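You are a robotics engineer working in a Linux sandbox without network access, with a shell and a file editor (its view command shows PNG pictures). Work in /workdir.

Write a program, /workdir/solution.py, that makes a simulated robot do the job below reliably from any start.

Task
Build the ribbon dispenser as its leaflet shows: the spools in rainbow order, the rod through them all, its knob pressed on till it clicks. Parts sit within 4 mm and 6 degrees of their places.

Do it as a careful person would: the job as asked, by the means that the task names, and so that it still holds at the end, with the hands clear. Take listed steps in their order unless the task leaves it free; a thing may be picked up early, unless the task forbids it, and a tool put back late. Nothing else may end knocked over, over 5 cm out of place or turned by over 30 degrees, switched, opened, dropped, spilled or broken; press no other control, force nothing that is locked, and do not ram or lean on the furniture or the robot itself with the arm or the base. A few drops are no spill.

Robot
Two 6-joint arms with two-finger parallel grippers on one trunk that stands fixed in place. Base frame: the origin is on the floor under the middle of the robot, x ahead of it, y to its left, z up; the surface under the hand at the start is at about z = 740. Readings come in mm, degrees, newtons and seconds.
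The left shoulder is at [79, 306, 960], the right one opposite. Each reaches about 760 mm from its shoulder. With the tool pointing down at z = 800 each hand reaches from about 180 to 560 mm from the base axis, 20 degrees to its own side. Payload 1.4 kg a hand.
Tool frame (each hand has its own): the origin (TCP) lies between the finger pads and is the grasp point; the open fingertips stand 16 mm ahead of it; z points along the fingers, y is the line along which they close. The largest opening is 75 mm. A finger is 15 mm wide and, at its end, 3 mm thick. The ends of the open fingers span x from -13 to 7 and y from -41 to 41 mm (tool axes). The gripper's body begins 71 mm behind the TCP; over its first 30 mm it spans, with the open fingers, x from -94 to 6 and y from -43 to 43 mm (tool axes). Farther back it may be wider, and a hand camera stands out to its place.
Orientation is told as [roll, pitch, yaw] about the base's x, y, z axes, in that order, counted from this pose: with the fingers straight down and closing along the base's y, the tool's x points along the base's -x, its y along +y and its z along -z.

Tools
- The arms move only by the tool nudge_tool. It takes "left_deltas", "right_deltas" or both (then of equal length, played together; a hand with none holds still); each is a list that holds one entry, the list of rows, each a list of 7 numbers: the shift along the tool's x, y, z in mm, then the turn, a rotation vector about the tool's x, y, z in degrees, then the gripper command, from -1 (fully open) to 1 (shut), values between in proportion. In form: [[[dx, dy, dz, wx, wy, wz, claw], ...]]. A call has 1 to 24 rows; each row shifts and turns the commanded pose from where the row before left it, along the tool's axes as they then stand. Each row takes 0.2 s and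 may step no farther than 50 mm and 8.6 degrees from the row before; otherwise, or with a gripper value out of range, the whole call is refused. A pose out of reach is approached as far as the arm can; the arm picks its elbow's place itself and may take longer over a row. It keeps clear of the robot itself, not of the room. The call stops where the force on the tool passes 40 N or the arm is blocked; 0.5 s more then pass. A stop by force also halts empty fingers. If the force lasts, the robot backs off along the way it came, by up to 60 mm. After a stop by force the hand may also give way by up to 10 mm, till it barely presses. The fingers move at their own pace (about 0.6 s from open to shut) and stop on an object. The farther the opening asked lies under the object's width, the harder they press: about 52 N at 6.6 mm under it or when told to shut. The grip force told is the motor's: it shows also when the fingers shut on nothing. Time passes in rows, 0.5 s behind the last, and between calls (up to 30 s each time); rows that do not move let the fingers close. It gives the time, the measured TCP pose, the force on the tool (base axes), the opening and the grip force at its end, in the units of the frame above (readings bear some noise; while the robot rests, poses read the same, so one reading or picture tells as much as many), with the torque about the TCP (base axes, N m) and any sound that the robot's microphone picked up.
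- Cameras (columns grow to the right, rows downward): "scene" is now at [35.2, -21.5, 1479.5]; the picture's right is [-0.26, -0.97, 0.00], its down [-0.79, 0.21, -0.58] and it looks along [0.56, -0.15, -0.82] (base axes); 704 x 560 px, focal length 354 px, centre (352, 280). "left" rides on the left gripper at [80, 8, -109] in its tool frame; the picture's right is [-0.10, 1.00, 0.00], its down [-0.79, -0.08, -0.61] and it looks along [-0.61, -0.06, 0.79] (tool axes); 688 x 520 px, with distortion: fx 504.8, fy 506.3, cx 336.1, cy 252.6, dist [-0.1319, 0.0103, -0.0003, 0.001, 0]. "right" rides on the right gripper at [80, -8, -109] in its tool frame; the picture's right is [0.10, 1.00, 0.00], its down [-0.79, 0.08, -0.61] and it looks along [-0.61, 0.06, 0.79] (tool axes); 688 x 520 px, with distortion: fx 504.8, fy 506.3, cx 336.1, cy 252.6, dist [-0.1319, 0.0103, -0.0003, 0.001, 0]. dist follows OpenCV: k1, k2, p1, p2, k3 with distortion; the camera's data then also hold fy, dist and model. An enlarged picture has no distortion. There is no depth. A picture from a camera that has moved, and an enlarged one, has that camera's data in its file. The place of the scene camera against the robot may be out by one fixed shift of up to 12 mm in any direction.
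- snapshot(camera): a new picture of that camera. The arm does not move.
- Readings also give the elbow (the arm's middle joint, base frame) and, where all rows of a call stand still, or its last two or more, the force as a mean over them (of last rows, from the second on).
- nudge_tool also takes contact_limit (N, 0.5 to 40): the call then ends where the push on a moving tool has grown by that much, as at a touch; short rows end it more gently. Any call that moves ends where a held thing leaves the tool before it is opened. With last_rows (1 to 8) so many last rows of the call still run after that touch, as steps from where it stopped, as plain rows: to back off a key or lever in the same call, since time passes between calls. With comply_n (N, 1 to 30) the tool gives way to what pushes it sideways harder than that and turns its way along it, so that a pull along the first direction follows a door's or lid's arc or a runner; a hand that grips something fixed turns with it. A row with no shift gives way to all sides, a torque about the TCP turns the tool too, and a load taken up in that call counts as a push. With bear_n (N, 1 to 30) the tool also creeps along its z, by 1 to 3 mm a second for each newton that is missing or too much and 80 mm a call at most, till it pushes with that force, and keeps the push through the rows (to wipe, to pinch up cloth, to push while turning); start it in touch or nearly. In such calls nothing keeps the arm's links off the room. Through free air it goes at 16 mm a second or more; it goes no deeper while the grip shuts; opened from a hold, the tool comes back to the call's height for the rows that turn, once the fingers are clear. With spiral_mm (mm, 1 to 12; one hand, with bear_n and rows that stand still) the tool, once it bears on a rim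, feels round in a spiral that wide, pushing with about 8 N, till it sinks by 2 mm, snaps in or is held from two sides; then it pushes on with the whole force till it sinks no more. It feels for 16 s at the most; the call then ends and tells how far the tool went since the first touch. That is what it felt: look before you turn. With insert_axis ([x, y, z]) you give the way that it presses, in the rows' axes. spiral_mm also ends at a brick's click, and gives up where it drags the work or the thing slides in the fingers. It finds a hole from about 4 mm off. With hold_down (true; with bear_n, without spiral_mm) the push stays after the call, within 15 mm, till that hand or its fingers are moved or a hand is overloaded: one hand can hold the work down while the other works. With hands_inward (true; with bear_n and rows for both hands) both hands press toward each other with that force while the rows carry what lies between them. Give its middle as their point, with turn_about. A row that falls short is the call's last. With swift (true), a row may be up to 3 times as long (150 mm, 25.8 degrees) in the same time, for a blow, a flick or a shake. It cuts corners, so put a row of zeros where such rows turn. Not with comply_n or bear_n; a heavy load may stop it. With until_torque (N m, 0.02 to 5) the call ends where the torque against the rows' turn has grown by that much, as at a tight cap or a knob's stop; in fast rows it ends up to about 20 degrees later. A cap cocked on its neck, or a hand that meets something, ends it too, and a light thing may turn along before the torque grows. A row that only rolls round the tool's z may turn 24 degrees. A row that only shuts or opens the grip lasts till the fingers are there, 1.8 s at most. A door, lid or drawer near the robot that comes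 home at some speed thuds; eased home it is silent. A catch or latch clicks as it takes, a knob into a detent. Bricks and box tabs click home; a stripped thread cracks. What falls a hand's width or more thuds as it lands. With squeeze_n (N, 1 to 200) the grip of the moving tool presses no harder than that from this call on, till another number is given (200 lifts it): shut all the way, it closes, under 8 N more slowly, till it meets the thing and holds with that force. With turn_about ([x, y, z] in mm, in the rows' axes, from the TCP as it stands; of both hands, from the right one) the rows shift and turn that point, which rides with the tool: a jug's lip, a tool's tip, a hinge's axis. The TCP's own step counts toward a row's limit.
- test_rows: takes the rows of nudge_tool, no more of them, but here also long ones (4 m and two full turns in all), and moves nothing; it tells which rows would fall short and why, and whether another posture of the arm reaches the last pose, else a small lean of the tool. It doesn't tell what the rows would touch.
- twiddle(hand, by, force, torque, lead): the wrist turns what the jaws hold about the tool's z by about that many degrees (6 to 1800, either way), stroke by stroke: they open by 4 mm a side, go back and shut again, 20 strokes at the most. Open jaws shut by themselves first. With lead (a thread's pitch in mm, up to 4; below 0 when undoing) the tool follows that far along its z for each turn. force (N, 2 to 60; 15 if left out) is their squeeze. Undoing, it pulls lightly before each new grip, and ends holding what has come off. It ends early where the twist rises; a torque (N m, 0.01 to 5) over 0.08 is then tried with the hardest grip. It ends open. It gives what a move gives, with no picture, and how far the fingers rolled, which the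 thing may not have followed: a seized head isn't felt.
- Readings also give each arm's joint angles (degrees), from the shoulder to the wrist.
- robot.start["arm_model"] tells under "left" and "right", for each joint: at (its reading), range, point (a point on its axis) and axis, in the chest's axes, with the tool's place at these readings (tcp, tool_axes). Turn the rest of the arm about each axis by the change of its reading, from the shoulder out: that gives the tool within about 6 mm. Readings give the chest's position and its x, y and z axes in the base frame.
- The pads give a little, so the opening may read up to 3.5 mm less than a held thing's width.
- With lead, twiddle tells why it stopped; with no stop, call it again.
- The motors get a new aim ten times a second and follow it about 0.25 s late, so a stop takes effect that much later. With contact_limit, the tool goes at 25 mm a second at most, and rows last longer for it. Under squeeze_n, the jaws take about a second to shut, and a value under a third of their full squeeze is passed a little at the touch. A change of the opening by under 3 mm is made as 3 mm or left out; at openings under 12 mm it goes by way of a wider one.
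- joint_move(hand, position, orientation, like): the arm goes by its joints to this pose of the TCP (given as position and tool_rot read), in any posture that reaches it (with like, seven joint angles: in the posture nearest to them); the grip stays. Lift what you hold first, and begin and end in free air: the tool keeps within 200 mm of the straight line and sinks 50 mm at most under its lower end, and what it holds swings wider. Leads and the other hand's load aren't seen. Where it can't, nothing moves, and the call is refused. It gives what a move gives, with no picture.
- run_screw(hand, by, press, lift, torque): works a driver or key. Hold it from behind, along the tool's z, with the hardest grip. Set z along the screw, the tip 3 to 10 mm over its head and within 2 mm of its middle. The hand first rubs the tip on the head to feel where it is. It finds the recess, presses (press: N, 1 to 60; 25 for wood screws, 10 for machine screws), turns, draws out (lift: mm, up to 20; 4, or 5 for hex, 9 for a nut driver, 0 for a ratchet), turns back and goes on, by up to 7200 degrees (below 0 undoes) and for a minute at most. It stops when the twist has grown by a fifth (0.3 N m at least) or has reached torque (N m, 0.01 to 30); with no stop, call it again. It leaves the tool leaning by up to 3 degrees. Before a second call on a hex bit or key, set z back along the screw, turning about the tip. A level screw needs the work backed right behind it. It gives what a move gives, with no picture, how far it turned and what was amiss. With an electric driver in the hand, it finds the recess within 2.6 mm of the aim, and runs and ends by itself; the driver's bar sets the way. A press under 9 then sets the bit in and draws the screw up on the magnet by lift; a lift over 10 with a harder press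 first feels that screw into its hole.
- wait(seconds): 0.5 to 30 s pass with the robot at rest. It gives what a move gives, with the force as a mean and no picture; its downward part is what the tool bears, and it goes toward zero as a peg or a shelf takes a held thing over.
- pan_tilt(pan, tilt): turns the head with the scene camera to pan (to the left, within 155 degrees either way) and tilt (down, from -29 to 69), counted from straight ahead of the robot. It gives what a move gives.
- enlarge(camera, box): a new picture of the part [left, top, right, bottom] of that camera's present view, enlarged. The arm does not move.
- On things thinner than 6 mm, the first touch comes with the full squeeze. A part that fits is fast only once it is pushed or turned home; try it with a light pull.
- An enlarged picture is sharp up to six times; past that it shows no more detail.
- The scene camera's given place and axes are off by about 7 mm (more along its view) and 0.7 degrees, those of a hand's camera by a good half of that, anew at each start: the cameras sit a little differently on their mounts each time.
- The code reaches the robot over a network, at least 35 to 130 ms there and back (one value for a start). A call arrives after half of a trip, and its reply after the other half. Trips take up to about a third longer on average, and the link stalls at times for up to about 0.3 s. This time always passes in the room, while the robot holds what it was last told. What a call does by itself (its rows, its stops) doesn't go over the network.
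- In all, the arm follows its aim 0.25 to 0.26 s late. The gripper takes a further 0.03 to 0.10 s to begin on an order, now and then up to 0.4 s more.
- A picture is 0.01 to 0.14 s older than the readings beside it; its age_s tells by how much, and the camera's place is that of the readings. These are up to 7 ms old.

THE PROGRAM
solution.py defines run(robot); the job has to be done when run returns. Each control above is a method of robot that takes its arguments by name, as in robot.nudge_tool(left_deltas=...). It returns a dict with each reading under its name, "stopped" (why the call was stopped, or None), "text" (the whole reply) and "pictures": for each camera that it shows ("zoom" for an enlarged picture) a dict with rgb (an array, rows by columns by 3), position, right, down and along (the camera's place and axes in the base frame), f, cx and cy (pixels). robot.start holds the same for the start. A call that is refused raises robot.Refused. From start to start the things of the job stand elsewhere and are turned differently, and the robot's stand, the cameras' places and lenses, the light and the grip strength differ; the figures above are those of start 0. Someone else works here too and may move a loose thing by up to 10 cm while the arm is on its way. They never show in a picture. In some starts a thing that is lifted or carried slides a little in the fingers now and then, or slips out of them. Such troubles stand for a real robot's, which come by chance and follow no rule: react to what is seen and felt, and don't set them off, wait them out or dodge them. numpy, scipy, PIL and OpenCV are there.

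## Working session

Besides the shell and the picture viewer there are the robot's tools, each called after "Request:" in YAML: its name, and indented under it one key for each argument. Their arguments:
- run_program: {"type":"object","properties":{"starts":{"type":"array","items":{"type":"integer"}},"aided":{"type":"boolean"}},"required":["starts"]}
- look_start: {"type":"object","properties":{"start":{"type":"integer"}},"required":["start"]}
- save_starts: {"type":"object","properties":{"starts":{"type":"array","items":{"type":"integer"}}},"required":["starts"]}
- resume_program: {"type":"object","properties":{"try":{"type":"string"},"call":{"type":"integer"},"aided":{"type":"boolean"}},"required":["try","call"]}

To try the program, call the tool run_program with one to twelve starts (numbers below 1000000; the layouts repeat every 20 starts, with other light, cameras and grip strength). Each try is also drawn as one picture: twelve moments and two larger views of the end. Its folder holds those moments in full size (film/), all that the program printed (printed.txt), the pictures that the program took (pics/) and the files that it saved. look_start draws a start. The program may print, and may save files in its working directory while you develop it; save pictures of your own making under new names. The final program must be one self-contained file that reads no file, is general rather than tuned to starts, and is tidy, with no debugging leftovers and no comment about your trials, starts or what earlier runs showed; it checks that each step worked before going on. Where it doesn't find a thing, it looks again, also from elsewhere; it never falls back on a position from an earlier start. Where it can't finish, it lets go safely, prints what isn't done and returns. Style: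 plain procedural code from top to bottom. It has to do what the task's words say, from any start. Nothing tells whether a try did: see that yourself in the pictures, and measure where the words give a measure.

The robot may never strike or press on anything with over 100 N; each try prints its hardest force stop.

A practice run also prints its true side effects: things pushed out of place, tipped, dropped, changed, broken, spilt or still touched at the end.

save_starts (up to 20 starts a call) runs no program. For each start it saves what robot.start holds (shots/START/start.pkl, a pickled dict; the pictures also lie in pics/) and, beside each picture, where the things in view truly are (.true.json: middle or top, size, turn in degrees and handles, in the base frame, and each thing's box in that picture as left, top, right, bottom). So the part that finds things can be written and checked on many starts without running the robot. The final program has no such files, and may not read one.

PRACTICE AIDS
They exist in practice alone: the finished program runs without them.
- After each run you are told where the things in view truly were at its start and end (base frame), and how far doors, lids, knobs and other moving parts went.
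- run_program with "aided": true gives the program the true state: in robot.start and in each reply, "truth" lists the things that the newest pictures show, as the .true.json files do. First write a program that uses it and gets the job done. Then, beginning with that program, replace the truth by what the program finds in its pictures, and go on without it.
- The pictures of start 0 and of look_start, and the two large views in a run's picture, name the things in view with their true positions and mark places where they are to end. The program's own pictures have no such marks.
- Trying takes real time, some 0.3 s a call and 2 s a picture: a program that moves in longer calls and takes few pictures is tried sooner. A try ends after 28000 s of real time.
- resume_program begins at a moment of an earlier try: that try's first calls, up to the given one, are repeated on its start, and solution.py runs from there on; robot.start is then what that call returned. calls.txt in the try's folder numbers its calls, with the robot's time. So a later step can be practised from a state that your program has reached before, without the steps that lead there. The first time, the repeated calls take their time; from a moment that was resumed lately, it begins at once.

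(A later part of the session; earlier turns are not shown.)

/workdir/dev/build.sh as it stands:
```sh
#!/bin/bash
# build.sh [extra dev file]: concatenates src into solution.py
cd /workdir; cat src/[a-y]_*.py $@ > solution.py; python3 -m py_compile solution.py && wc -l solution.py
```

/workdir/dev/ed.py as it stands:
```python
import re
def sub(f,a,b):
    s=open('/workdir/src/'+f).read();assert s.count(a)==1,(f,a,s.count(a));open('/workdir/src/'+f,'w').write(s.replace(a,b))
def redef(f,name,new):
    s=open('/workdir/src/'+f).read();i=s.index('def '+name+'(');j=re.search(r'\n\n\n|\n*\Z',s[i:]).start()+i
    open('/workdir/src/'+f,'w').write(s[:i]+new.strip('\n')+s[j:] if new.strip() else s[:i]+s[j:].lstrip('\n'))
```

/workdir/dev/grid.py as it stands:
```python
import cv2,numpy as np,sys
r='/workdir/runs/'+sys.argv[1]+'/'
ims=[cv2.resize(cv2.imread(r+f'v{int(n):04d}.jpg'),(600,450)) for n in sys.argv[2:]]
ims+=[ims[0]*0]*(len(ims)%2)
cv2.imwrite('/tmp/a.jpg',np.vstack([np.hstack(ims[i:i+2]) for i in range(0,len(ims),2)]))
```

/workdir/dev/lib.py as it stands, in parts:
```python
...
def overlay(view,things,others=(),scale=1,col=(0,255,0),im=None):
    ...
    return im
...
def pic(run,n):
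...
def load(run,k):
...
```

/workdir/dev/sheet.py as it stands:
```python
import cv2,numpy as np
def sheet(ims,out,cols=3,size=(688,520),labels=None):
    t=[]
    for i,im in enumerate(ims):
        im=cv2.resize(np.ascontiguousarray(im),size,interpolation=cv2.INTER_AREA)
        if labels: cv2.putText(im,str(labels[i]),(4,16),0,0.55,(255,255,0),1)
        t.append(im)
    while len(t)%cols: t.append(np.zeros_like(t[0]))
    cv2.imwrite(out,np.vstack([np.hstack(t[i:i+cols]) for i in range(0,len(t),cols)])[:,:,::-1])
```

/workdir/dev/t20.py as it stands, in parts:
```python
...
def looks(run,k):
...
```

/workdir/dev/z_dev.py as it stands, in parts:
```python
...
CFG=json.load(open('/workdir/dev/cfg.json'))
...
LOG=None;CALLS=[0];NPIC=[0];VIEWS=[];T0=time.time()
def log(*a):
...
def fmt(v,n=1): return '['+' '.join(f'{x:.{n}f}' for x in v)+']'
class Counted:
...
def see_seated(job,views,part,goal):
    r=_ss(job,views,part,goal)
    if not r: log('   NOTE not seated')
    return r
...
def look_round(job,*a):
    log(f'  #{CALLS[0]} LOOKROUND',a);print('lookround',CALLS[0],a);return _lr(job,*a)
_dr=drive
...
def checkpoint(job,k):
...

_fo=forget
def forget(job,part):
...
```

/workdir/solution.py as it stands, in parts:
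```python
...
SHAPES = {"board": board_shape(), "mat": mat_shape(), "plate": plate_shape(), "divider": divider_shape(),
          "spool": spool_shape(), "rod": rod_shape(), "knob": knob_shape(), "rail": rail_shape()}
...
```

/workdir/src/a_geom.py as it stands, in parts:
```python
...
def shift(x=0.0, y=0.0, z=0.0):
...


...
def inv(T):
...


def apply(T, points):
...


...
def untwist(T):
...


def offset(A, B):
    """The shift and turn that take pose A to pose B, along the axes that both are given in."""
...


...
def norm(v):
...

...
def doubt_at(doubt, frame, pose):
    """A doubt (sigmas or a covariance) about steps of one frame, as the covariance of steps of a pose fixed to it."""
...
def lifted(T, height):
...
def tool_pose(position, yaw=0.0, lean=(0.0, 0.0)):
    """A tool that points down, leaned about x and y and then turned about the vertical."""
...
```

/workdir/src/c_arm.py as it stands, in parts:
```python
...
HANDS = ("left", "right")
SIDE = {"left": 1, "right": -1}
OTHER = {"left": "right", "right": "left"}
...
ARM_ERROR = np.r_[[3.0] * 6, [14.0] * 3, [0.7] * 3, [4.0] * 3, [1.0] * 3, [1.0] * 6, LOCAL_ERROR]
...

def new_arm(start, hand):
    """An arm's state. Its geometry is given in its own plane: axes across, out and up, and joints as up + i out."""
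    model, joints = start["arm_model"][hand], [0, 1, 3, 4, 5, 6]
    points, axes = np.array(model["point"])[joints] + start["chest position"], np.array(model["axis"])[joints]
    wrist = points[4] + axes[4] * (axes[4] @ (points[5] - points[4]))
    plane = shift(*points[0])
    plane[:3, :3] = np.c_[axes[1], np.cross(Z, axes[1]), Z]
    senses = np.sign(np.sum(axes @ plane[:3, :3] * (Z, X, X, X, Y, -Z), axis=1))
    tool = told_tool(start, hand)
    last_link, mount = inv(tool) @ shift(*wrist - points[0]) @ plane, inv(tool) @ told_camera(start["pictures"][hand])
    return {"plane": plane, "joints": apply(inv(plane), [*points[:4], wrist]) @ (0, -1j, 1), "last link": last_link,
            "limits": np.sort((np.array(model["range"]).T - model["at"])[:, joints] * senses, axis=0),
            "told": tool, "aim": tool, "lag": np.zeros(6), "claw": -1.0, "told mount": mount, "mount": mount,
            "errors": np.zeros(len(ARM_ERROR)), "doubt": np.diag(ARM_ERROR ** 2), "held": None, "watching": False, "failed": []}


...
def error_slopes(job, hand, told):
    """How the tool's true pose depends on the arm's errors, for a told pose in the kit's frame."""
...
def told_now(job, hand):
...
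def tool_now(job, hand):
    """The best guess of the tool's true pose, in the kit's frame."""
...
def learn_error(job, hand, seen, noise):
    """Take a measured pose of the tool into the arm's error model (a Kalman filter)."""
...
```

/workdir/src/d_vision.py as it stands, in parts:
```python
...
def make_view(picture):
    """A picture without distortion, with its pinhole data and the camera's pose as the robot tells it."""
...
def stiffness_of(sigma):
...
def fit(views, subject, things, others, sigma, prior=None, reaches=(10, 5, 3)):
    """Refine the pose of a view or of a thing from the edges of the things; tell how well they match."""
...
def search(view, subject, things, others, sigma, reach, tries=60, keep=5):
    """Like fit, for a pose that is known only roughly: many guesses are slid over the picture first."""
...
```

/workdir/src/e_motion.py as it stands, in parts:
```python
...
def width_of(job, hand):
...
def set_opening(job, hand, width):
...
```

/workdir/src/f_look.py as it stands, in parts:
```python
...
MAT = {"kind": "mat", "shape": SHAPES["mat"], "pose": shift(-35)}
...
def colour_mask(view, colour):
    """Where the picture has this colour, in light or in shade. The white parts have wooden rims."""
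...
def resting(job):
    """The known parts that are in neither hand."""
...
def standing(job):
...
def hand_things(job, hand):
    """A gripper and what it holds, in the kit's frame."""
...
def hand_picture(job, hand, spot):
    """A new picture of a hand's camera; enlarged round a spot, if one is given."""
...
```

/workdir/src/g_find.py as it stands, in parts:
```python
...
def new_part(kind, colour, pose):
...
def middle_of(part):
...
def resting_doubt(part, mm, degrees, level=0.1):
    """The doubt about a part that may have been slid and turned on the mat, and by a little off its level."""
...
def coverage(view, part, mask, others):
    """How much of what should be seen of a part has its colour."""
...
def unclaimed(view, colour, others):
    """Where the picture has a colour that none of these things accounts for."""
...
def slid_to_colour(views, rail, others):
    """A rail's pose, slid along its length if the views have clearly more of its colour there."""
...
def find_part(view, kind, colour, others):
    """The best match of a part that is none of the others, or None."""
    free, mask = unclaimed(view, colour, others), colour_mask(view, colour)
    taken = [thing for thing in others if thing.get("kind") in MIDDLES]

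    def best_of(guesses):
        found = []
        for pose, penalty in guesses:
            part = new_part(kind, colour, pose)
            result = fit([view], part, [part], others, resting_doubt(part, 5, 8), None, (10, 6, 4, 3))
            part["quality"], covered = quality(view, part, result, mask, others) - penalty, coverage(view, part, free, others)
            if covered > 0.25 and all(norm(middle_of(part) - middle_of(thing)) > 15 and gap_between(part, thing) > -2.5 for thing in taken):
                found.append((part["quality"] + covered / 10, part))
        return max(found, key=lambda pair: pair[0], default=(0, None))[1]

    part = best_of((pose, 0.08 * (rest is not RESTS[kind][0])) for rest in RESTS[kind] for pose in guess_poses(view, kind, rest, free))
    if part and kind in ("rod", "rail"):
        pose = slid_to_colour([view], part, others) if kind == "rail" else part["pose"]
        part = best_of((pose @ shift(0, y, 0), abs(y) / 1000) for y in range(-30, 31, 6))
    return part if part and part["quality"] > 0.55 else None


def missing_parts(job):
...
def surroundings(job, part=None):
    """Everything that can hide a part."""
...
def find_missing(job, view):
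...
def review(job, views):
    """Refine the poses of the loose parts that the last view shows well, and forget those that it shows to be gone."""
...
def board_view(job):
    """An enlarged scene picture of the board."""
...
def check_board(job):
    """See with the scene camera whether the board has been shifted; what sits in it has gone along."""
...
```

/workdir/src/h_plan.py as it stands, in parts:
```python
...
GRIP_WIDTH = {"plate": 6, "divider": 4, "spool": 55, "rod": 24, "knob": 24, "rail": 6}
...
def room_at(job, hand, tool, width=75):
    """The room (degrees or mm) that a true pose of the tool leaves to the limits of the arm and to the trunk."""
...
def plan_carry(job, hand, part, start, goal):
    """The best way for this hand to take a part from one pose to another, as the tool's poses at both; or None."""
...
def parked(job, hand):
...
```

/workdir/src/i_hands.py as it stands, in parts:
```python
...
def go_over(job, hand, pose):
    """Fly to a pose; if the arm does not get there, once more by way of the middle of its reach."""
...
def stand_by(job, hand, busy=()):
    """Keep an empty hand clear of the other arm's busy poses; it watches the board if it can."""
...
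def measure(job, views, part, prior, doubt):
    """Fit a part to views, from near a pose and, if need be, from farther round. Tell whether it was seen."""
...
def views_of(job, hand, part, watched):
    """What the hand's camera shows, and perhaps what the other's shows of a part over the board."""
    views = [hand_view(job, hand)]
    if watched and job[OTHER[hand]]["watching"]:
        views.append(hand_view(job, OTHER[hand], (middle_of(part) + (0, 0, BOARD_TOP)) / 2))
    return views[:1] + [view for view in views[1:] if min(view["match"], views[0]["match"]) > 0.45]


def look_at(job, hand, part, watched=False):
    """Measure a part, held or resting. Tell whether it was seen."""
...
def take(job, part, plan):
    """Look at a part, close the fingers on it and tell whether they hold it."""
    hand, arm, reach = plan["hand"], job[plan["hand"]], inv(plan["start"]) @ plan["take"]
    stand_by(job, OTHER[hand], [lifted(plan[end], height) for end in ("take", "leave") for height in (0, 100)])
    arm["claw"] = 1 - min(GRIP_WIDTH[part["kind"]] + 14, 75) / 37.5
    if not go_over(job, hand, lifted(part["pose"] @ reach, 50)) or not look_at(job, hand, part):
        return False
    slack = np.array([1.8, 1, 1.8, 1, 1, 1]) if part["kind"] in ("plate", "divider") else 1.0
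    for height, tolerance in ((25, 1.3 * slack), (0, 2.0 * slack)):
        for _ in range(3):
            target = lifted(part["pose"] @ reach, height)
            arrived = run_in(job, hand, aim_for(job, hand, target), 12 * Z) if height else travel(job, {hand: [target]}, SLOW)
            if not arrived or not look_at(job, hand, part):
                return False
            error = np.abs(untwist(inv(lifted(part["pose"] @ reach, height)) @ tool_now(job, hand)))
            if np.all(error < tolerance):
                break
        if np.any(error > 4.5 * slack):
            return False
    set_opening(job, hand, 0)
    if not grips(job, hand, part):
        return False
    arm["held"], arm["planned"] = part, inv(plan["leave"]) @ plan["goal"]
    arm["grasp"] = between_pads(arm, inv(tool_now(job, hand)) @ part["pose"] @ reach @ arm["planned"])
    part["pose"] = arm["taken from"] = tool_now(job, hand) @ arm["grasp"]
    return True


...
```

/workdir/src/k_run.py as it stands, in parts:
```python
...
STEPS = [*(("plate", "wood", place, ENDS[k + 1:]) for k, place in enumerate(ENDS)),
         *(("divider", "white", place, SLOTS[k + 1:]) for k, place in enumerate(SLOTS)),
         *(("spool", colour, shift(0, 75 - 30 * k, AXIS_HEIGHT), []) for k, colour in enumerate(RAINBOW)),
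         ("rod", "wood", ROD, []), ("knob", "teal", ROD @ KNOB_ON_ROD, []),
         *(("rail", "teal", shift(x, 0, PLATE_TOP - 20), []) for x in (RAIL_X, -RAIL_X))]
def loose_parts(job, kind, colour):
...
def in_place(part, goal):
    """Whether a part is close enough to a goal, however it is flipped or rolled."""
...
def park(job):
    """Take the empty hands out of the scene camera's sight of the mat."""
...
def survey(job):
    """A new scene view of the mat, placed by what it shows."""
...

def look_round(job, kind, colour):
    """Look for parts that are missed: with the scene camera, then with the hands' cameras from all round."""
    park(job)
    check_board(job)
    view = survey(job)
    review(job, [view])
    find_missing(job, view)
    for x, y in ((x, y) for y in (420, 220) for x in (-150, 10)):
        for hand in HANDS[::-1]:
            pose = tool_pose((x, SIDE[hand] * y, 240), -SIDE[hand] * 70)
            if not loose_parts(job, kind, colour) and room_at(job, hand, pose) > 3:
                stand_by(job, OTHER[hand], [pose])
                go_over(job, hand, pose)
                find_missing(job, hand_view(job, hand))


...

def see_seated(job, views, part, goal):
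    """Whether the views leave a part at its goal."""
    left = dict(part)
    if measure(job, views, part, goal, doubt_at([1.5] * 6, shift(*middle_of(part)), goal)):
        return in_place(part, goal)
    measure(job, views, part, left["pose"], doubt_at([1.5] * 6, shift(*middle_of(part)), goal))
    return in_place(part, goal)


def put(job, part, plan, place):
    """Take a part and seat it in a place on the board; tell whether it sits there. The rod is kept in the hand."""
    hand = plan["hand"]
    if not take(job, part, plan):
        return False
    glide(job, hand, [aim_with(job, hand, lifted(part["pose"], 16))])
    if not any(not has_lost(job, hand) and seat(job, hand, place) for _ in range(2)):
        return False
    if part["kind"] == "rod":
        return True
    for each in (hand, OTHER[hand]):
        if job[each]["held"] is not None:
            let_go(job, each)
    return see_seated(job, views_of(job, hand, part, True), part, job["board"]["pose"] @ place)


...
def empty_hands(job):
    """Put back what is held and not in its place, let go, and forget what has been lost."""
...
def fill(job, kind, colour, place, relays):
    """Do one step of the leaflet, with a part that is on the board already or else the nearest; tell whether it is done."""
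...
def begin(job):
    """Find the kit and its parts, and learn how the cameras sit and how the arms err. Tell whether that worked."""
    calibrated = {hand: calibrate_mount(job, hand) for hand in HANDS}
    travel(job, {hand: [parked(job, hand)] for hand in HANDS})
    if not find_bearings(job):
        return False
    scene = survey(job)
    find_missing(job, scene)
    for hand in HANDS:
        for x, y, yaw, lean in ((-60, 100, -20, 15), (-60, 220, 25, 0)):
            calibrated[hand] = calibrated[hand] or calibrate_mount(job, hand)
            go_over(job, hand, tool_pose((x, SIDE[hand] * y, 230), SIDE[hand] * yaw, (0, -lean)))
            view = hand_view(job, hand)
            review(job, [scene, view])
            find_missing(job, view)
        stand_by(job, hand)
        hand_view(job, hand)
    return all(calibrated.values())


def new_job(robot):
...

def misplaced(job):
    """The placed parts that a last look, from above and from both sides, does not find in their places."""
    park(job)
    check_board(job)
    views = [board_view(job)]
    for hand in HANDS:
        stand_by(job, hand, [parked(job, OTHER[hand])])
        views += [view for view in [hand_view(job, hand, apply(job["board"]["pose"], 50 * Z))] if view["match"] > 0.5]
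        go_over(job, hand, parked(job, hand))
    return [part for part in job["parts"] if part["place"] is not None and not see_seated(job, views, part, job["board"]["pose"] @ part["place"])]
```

```bash
cd /workdir; python3 - <<'EOF'
import sys;sys.path.insert(0,'dev')
from ed import *
sub('g_find.py','''        pose = slid_to_colour([view], part, others) if kind == "rail" else part["pose"]
        part = best_of((pose @ shift(0, y, 0), abs(y) / 1000) for y in range(-30, 31, 6))
''','''        poses = [part["pose"] @ shift(0, y, 0) for y in range(-30, 31, 6)]
        poses += [slid_to_colour([view], part, others) @ shift(0, y, 0) for y in (-6, 0, 6) if kind == "rail"]
        part = best_of((pose, 0) for pose in poses)
''')
redef('f_look.py','hand_view','''
def place_view(job, hand, view):
    """Fit a hand's view to the kit, from as far round as the arm's pose is in doubt; tell how well it matches."""
    arm, tool, slopes = job[hand], tool_now(job, hand), error_slopes(job, hand, told_now(job, hand))
    view["pose"] = prior = tool @ arm["mount"]
    view["riders"] = [dict(thing, pose=inv(prior) @ thing["pose"]) for thing in hand_things(job, hand)]
    doubt = doubt_at(slopes @ arm["doubt"] @ slopes.T, shift(*tool[:3, 3]), prior)
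    things, others = standing(job), hand_things(job, OTHER[hand])
    spread = np.sqrt(np.trace(doubt[3:, 3:]))
    result = fit([view], view, things, others, 2 * doubt, prior, (16, 10, 5, 3))
    if spread > 1.5 or result["match"] < 0.6:
        view["pose"], breadth = prior, round(max(spread, 1))
        result = search(view, view, things, others, doubt + np.diag([4, 4, 4, 0.3, 0.3, 0.3]), (30 + 15 * spread) * view["f"] / 500,
                        40 * breadth, 3 + 2 * breadth)
    view["match"] = result["match"] if result["count"] > 40 and result["match"] > (0.63 if spread > 3 else 0.5) else 0.0
    return result


def hand_view(job, hand, spot=None):
    """A picture of a hand's camera, placed by what it shows of the kit. This also corrects the arm's error model,
    which begins anew if the picture fits far better without it."""
    arm, view = job[hand], make_view(hand_picture(job, hand, spot))
    arm["told"] = view["told"] @ inv(arm["told mount"])
    result = place_view(job, hand, view)
    if view["match"] < 0.6 and arm["errors"].any():
        fresh, other = dict(arm, **unknown_errors()), dict(view)
        if place_view({**job, hand: fresh}, hand, other)["score"] > result["score"] and other["match"] > result["match"] + 0.12:
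            arm.update(fresh)
            view = other
    if view["match"]:
        near = [1, 1, 1, 0.3, 0.3, 0.3]
        result = fit([view], view, [job["board"], MAT], resting(job) + hand_things(job, OTHER[hand]), near, None, (3, 3))
        noise = np.linalg.inv(result["information"] / 4 + stiffness_of(near)) + np.diag([0.01] * 3 + [0.001] * 3)
        seen = view["pose"] @ inv(arm["mount"])
        learn_error(job, hand, seen, doubt_at(noise, view["pose"], shift(*seen[:3, 3])))
    view["pose"], view["riders"] = tool_now(job, hand) @ arm["mount"], []
    return view
''')
sub('c_arm.py','''            "errors": np.zeros(len(ARM_ERROR)), "doubt": np.diag(ARM_ERROR ** 2), "held": None, "watching": False, "failed": []}''','''            "held": None, "watching": False, "failed": [], **unknown_errors()}''')
sub('c_arm.py','''def new_arm(start, hand):''','''def unknown_errors():
    return {"errors": np.zeros(len(ARM_ERROR)), "doubt": np.diag(ARM_ERROR ** 2)}


def new_arm(start, hand):''')
sub('i_hands.py','''if min(view["match"], views[0]["match"]) > 0.45]''','''if view["match"] and views[0]["match"]]''')
EOF
cat > /tmp/m.py <<'EOF'
import sys;sys.path.insert(0,'dev')
import lib
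from lib import *
run='024_start58'
for n in (1208,1213,1230,1235):
    v,parts=pickle.load(open(f'runs/{run}/fm{n}.pkl','rb'));job=load(run,16)
    p=find_part(v,'rail','teal',[t for t in standing(job)])
    print(n,p and (untwist(p['pose']),p['quality']))
job=load(run,0)
for h,c,w in (('left',44,20),('left',57,5),('right',58,75),('left',61,5),('right',62,75),('left',65,5),('left',71,5)):
    job['reading'][h+'_width']=w
    p=pic(run,c);lib.hand_picture=lambda *a:p;t=time.time();v=hand_view(job,h);print(h,c,round(v['match'],2),offset(told_now(job,h),tool_now(job,h)),round(time.time()-t,1))
EOF
python3 /tmp/m.py
```

```text
1208 None
1213 (array([-189.36, -373.4 ,    0.01,    0.13,   -0.02,  177.7 ]), 0.8007171176508564)
1230 None
1235 (array([-189.5 , -377.85,    0.01,    0.11,   -0.01,  177.76]), 0.7864079033551364)
left 44 0.6 [ -6.15   2.5  -11.98  -4.9    4.15   4.31] 0.4
left 57 0.77 [  3.15   8.42 -17.17  -2.29   3.36   5.23] 0.3
right 58 0.62 [16.58 -7.78 -1.22  0.26 -2.31 -0.82] 0.1
left 61 0.55 [  2.58  11.83 -17.34  -2.15   3.57   4.93] 3.3
right 62 0.56 [16.57 -7.8  -1.07  0.24 -2.3  -0.82] 9.5
left 65 0.56 [  3.94  11.58 -17.41  -2.15   3.61   4.95] 3.6
left 71 0.54 [  2.94  11.43 -17.29  -1.93   3.98   5.15] 3.5
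```

```bash
cd /workdir; cat > /tmp/m.py <<'EOF'
import sys;sys.path.insert(0,'dev')
import lib
from lib import *
run='024_start58'
for n in (1213,1235):
    v,parts=pickle.load(open(f'runs/{run}/fm{n}.pkl','rb'));job=load(run,16);O=standing(job)
    p=find_part(v,'rail','teal',O);P=slid_to_colour([v],p,O);print(untwist(P))
    for y in (-6,0,6):
        q=new_part('rail','teal',P@shift(0,y,0));r=fit([v],q,[q],O,resting_doubt(q,5,8),None,(10,6,4,3));print(untwist(q['pose']),r['match'],r['count'],coverage(v,q,colour_mask(v,'teal'),O),coverage(v,q,unclaimed(v,'teal',O),O))
    im=np.clip(v['rgb'],0,255).astype(np.uint8);im[colour_mask(v,'teal')>0]=(255,0,255);cv2.imwrite('/tmp/a.jpg',overlay(v,[p],O,im=im)[:,:,::-1])
from t20 import looks
for run,k in (('024_start58',4),('024_start27',9),('024_start84',3)):
  for err in ([25,0,0,0,0,0],[0,30,0,0,0,0],[10,-10,8,2,2,3]):
    job=load(run,k);out=[];L=list(looks(run,k));hand=L[0][0];job[hand]['errors'][6:12]+=err
    for hand,call,how,n,pose,w in L[:3]:
        job['reading'][hand+'_width']=w;p=pic(run,call);lib.hand_picture=lambda *a:p;t=time.time();v=hand_view(job,hand);out.append(f"{v['match']:.2f} {offset(told_now(job,hand),tool_now(job,hand))[:3].round()} t{time.time()-t:.0f}")
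    print(run,hand,*out)
EOF
python3 /tmp/m.py
```

```text
[-188.63 -355.42    0.01    0.13   -0.02  177.7 ]
[-188.38 -348.97    0.02    0.2    -0.03  177.67] 0.793054489705114 305.0 0.9333333333333333 0.9333333333333333
[-188.66 -355.73    0.02    0.19   -0.03  177.69] 0.7967227052492373 294.0 0.9285714285714286 0.9285714285714286
[-188.96 -363.31    0.01    0.19   -0.03  177.7 ] 0.7936369167318625 282.0 1.0 1.0
[-188.79 -359.86    0.01    0.11   -0.01  177.76]
[-188.66 -356.36    0.01    0.16   -0.02  177.75] 0.7931020387135406 294.0 0.9285714285714286 0.9285714285714286
[-188.67 -356.49    0.01    0.16   -0.02  177.75] 0.7930074140798439 294.0 0.9285714285714286 0.9285714285714286
[-188.98 -364.29    0.01    0.16   -0.02  177.76] 0.7841341126668517 282.0 0.9642857142857143 0.9642857142857143
024_start58 left 0.67 [17. -2. -8.] t4 0.73 [18. -0. -7.] t0 0.75 [18. -0. -7.] t0
024_start58 left 0.67 [17. -2. -8.] t4 0.73 [18. -0. -7.] t0 0.75 [18. -0. -7.] t0
024_start58 left 0.67 [17. -2. -8.] t4 0.73 [18. -0. -7.] t0 0.75 [18. -0. -7.] t0
024_start27 right 0.00 [ 24.   6. -25.] t4 0.00 [ 24.   6. -25.] t4 0.00 [ 24.   6. -25.] t4
024_start27 right 0.00 [ -1.  36. -25.] t3 0.00 [ -1.  36. -25.] t4 0.00 [ -1.  36. -25.] t4
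024_start27 right 0.00 [ 31. -10. -28.] t3 0.00 [ 30.  -9. -28.] t4 0.00 [ 30.  -9. -28.] t5
024_start84 left 0.77 [ 2. -6. -2.] t4 0.74 [ 2. -5. -2.] t0 0.74 [ 2. -5. -2.] t0
024_start84 left 0.77 [ 2. -6. -2.] t4 0.74 [ 2. -5. -2.] t0 0.74 [ 2. -5. -2.] t0
024_start84 left 0.77 [ 2. -6. -2.] t4 0.74 [ 2. -5. -2.] t0 0.74 [ 2. -5. -2.] t0
```

View /tmp/a.jpg

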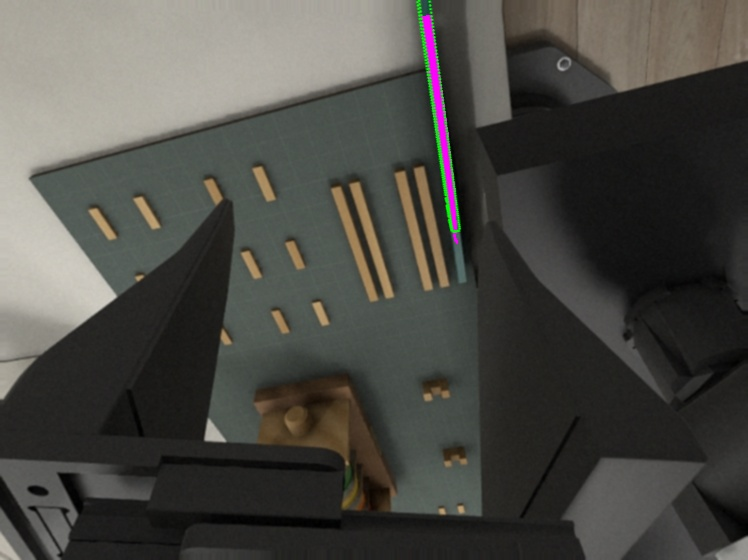

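```bash
cd /workdir; ls runs/024_start27 | grep -v -E '^(v[0-9]|ck|fm)'; cat runs/024_start27/printed.txt | head; python3 - <<'EOF'
import sys;sys.path.insert(0,'dev')
from ed import *
sub('i_hands.py','''    hand, arm, reach = plan["hand"], job[plan["hand"]], inv(plan["start"]) @ plan["take"]
    stand_by(job, OTHER[hand], [lifted(plan[end], height) for end in ("take", "leave") for height in (0, 100)])
    arm["claw"] = 1 - min(GRIP_WIDTH[part["kind"]] + 14, 75) / 37.5
    if not go_over(job, hand, lifted(part["pose"] @ reach, 50)) or not look_at(job, hand, part):
        return False
''','''    hand, arm = plan["hand"], job[plan["hand"]]
    for _ in range(3):
        stand_by(job, OTHER[hand], [lifted(plan[end], height) for end in ("take", "leave") for height in (0, 100)])
        arm["claw"], reach = 1 - min(GRIP_WIDTH[part["kind"]] + 14, 75) / 37.5, inv(plan["start"]) @ plan["take"]
        if not go_over(job, hand, lifted(plan["take"], 50)) or not look_at(job, hand, part):
            return False
        if norm(offset(plan["take"], part["pose"] @ reach)) < 9:
            break
        plan = plan_carry(job, hand, part, part["pose"], plan["goal"])
        if plan is None:
            return False
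    else:
        return False
''')
redef('k_run.py','look_round','''
def overview(job):
    """Views of the board from above and from both sides, after which the hands are parked."""
    park(job)
    check_board(job)
    views = [board_view(job)]
    for hand in HANDS:
        stand_by(job, hand, [parked(job, OTHER[hand])])
        views += [view for view in [hand_view(job, hand, apply(job["board"]["pose"], 50 * Z))] if view["match"]]
        go_over(job, hand, parked(job, hand))
    return views


def see_seated(job, views, part, goal):
    """Measure a part that should be at a goal, and tell whether it is."""
    last, doubt = part["pose"], doubt_at([1.5] * 6, shift(*middle_of(part)), goal)
    if not measure(job, views, part, goal, doubt):
        measure(job, views, part, last, doubt)
    return in_place(part, goal)


def find_on_board(job, views, kind, colour, place):
    """Measure anew a part that was left at a place on the board, or find a lost one there."""
    goal = job["board"]["pose"] @ place
    part = new_part(kind, colour, goal)
    known = [other for other in loose_parts(job, kind, colour) if norm(middle_of(other) - middle_of(part)) < 20]
    if known:
        see_seated(job, views, known[0], goal)
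    elif (kind, colour) in missing_parts(job):
        see_seated(job, views, part, goal)
        if part["quality"] > 0.65 and coverage(views[0], part, colour_mask(views[0], colour), surroundings(job)) > 0.5:
            job["parts"].append(part)


def look_round(job, kind, colour, places):
    """Look for a part: on the board, on the mat with the scene camera, then with the hands' cameras from all round."""
    views, scene = overview(job), survey(job)
    review(job, [scene])
    for place in places:
        find_on_board(job, views, kind, colour, place)
    find_missing(job, scene)
    for x, y in ((x, y) for y in (420, 220) for x in (-150, 10)):
        for hand in HANDS[::-1]:
            pose = tool_pose((x, SIDE[hand] * y, 240), -SIDE[hand] * 70)
            if not loose_parts(job, kind, colour) and room_at(job, hand, pose) > 3:
                stand_by(job, OTHER[hand], [pose])
                go_over(job, hand, pose)
                view = hand_view(job, hand)
                if view["match"]:
                    find_missing(job, view)
''')
s=open('src/k_run.py').read()
i=s.rindex('def see_seated(');j=s.index('def put(');open('src/k_run.py','w').write(s[:i]+s[j:])
sub('k_run.py','look_round(job, kind, colour)\n','look_round(job, kind, colour, [place, *relays])\n')
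sub('k_run.py','''            view = hand_view(job, hand)
            review(job, [scene, view])
            find_missing(job, view)
''','''            view = hand_view(job, hand)
            if view["match"]:
                review(job, [scene, view])
                find_missing(job, view)
''')
redef('k_run.py','misplaced','''
def build(job):
    """Work through the leaflet, as far as it goes. Returns what is not done, in words."""
    if not begin(job):
        return ["everything: the kit was not found, or the hands' cameras could not be placed"]
    names = [f"step {number + 1}, {colour} {kind}" for number, (kind, colour, _, _) in enumerate(STEPS)]
    for number, step in enumerate(STEPS):
        if not fill(job, *step):
            empty_hands(job)
            park(job)
            return names[number:]
    views, board = overview(job), job["board"]["pose"]
    return [f"{name}: put in, but not seen in its place at the end" for name, (_, _, place, _) in zip(names, STEPS)
            for part in job["parts"] if part["place"] is place and not see_seated(job, views, part, board @ place)]


def run(robot):
    job = new_job(robot)
    try:
        undone = build(job)
    except robot.Refused as refusal:
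        undone = [f"the rest of the job: the robot refused a call ({refusal})"]
        for hand in HANDS:
            set_opening(job, hand, width_of(job, hand) + 12)
    print("\\n".join("Not done: " + text for text in undone) or "The ribbon dispenser is built.")
''')
EOF
grep -n "def " src/k_run.py
```

```text
calls.txt
film
film.png
log.txt
pics
printed.txt
solution.py
trace.txt
DONE []
18:def loose_parts(job, kind, colour):
22:def in_place(part, goal):
30:def park(job):
38:def survey(job):
46:def overview(job):
58:def see_seated(job, views, part, goal):
66:def find_on_board(job, views, kind, colour, place):
79:def look_round(job, kind, colour, places):
97:def seat(job, hand, place):
115:def put(job, part, plan, place):
131:def put_back(job, hand):
143:def empty_hands(job):
159:def hold_rod(job):
168:def best_route(job, part, place, relays):
179:def follow(job, part, route):
191:def fill(job, kind, colour, place, relays):
211:def find_bearings(job):
223:def begin(job):
244:def new_job(robot):
251:def build(job):
266:def run(robot):
```

```bash
cd /workdir; python3 - <<'EOF'
s=open('dev/z_dev.py').read()
i=s.index('def run(robot):');j=s.index('_fo=forget')
s=s[:i]+'''FIRST=[0]
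_begin=begin
def begin(job):
    robot=job['robot'];r=_begin(job);log('begin',r);log('missing',missing_parts(job),'kit',fmt(untwist(job['kit'])));return r
_fill=fill
def fill(job,*step):
    k=[s[2] is step[2] for s in STEPS].index(True)
    if k<FIRST[0]: return True
    checkpoint(job,k)
    if k>=CFG.get('last',99): raise SystemError('last')
    r=_fill(job,*step)
    if not r: print('FAILED',k)
    elif k==len(STEPS)-1: checkpoint(job,k+1)
    return r
_run=run
def run(robot):
    global LOG,TRACE,begin,new_job
    TRACE=open('trace.txt','w');LOG=open('log.txt','w');robot=Counted(robot)
    try:
        if robot.start.get('clock',1)>0.5 or 'arm_model' not in robot.start:
            CALLS[0],FIRST[0],robot.start,job=pickle.load(open(CFG['resume'],'rb'));job['robot']=robot
            for p in job['parts']+[job['board']]:
                p['shape']=SHAPES[p['kind']]
                if p['place'] is not None: p['place']=next(s[2] for s in STEPS if np.allclose(s[2],p['place']))
            new_job=lambda robot:job;begin=lambda job:True
        _run(robot)
    except SystemError as e: print('SYS',e)
    except Exception:
        log(traceback.format_exc());print(traceback.format_exc()[-600:])
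_ue=unknown_errors
_pv=place_view
def place_view(job,hand,view):
    r=_pv(job,hand,view)
    if 'afresh' in view and view['match']: log(f"   NOTE afresh {hand} {view['afresh']:.2f} -> {view['match']:.2f}")
    view['afresh']=r['match'];return r
'''+s[j:]
s=s.replace("log(f'  #{CALLS[0]} LOOKROUND',a);print('lookround',CALLS[0],a)","log(f'  #{CALLS[0]} LOOKROUND',a[:2]);print('lookround',CALLS[0],a[:2])")
s=s.replace("    if not r: log('   NOTE not seated')","    if not r: log('   NOTE not seated',part['colour'],part['kind'],fmt(untwist(inv(goal)@part['pose'])))")
open('dev/z_dev.py','w').write(s)
EOF
echo '{"calls":2600}' > dev/cfg.json; dev/build.sh dev/z_dev.py; python3 -m pyflakes solution.py 2>&1 | grep -v redefinition | head
```

```text
1995 solution.py
python3.13: No module named pyflakes
```

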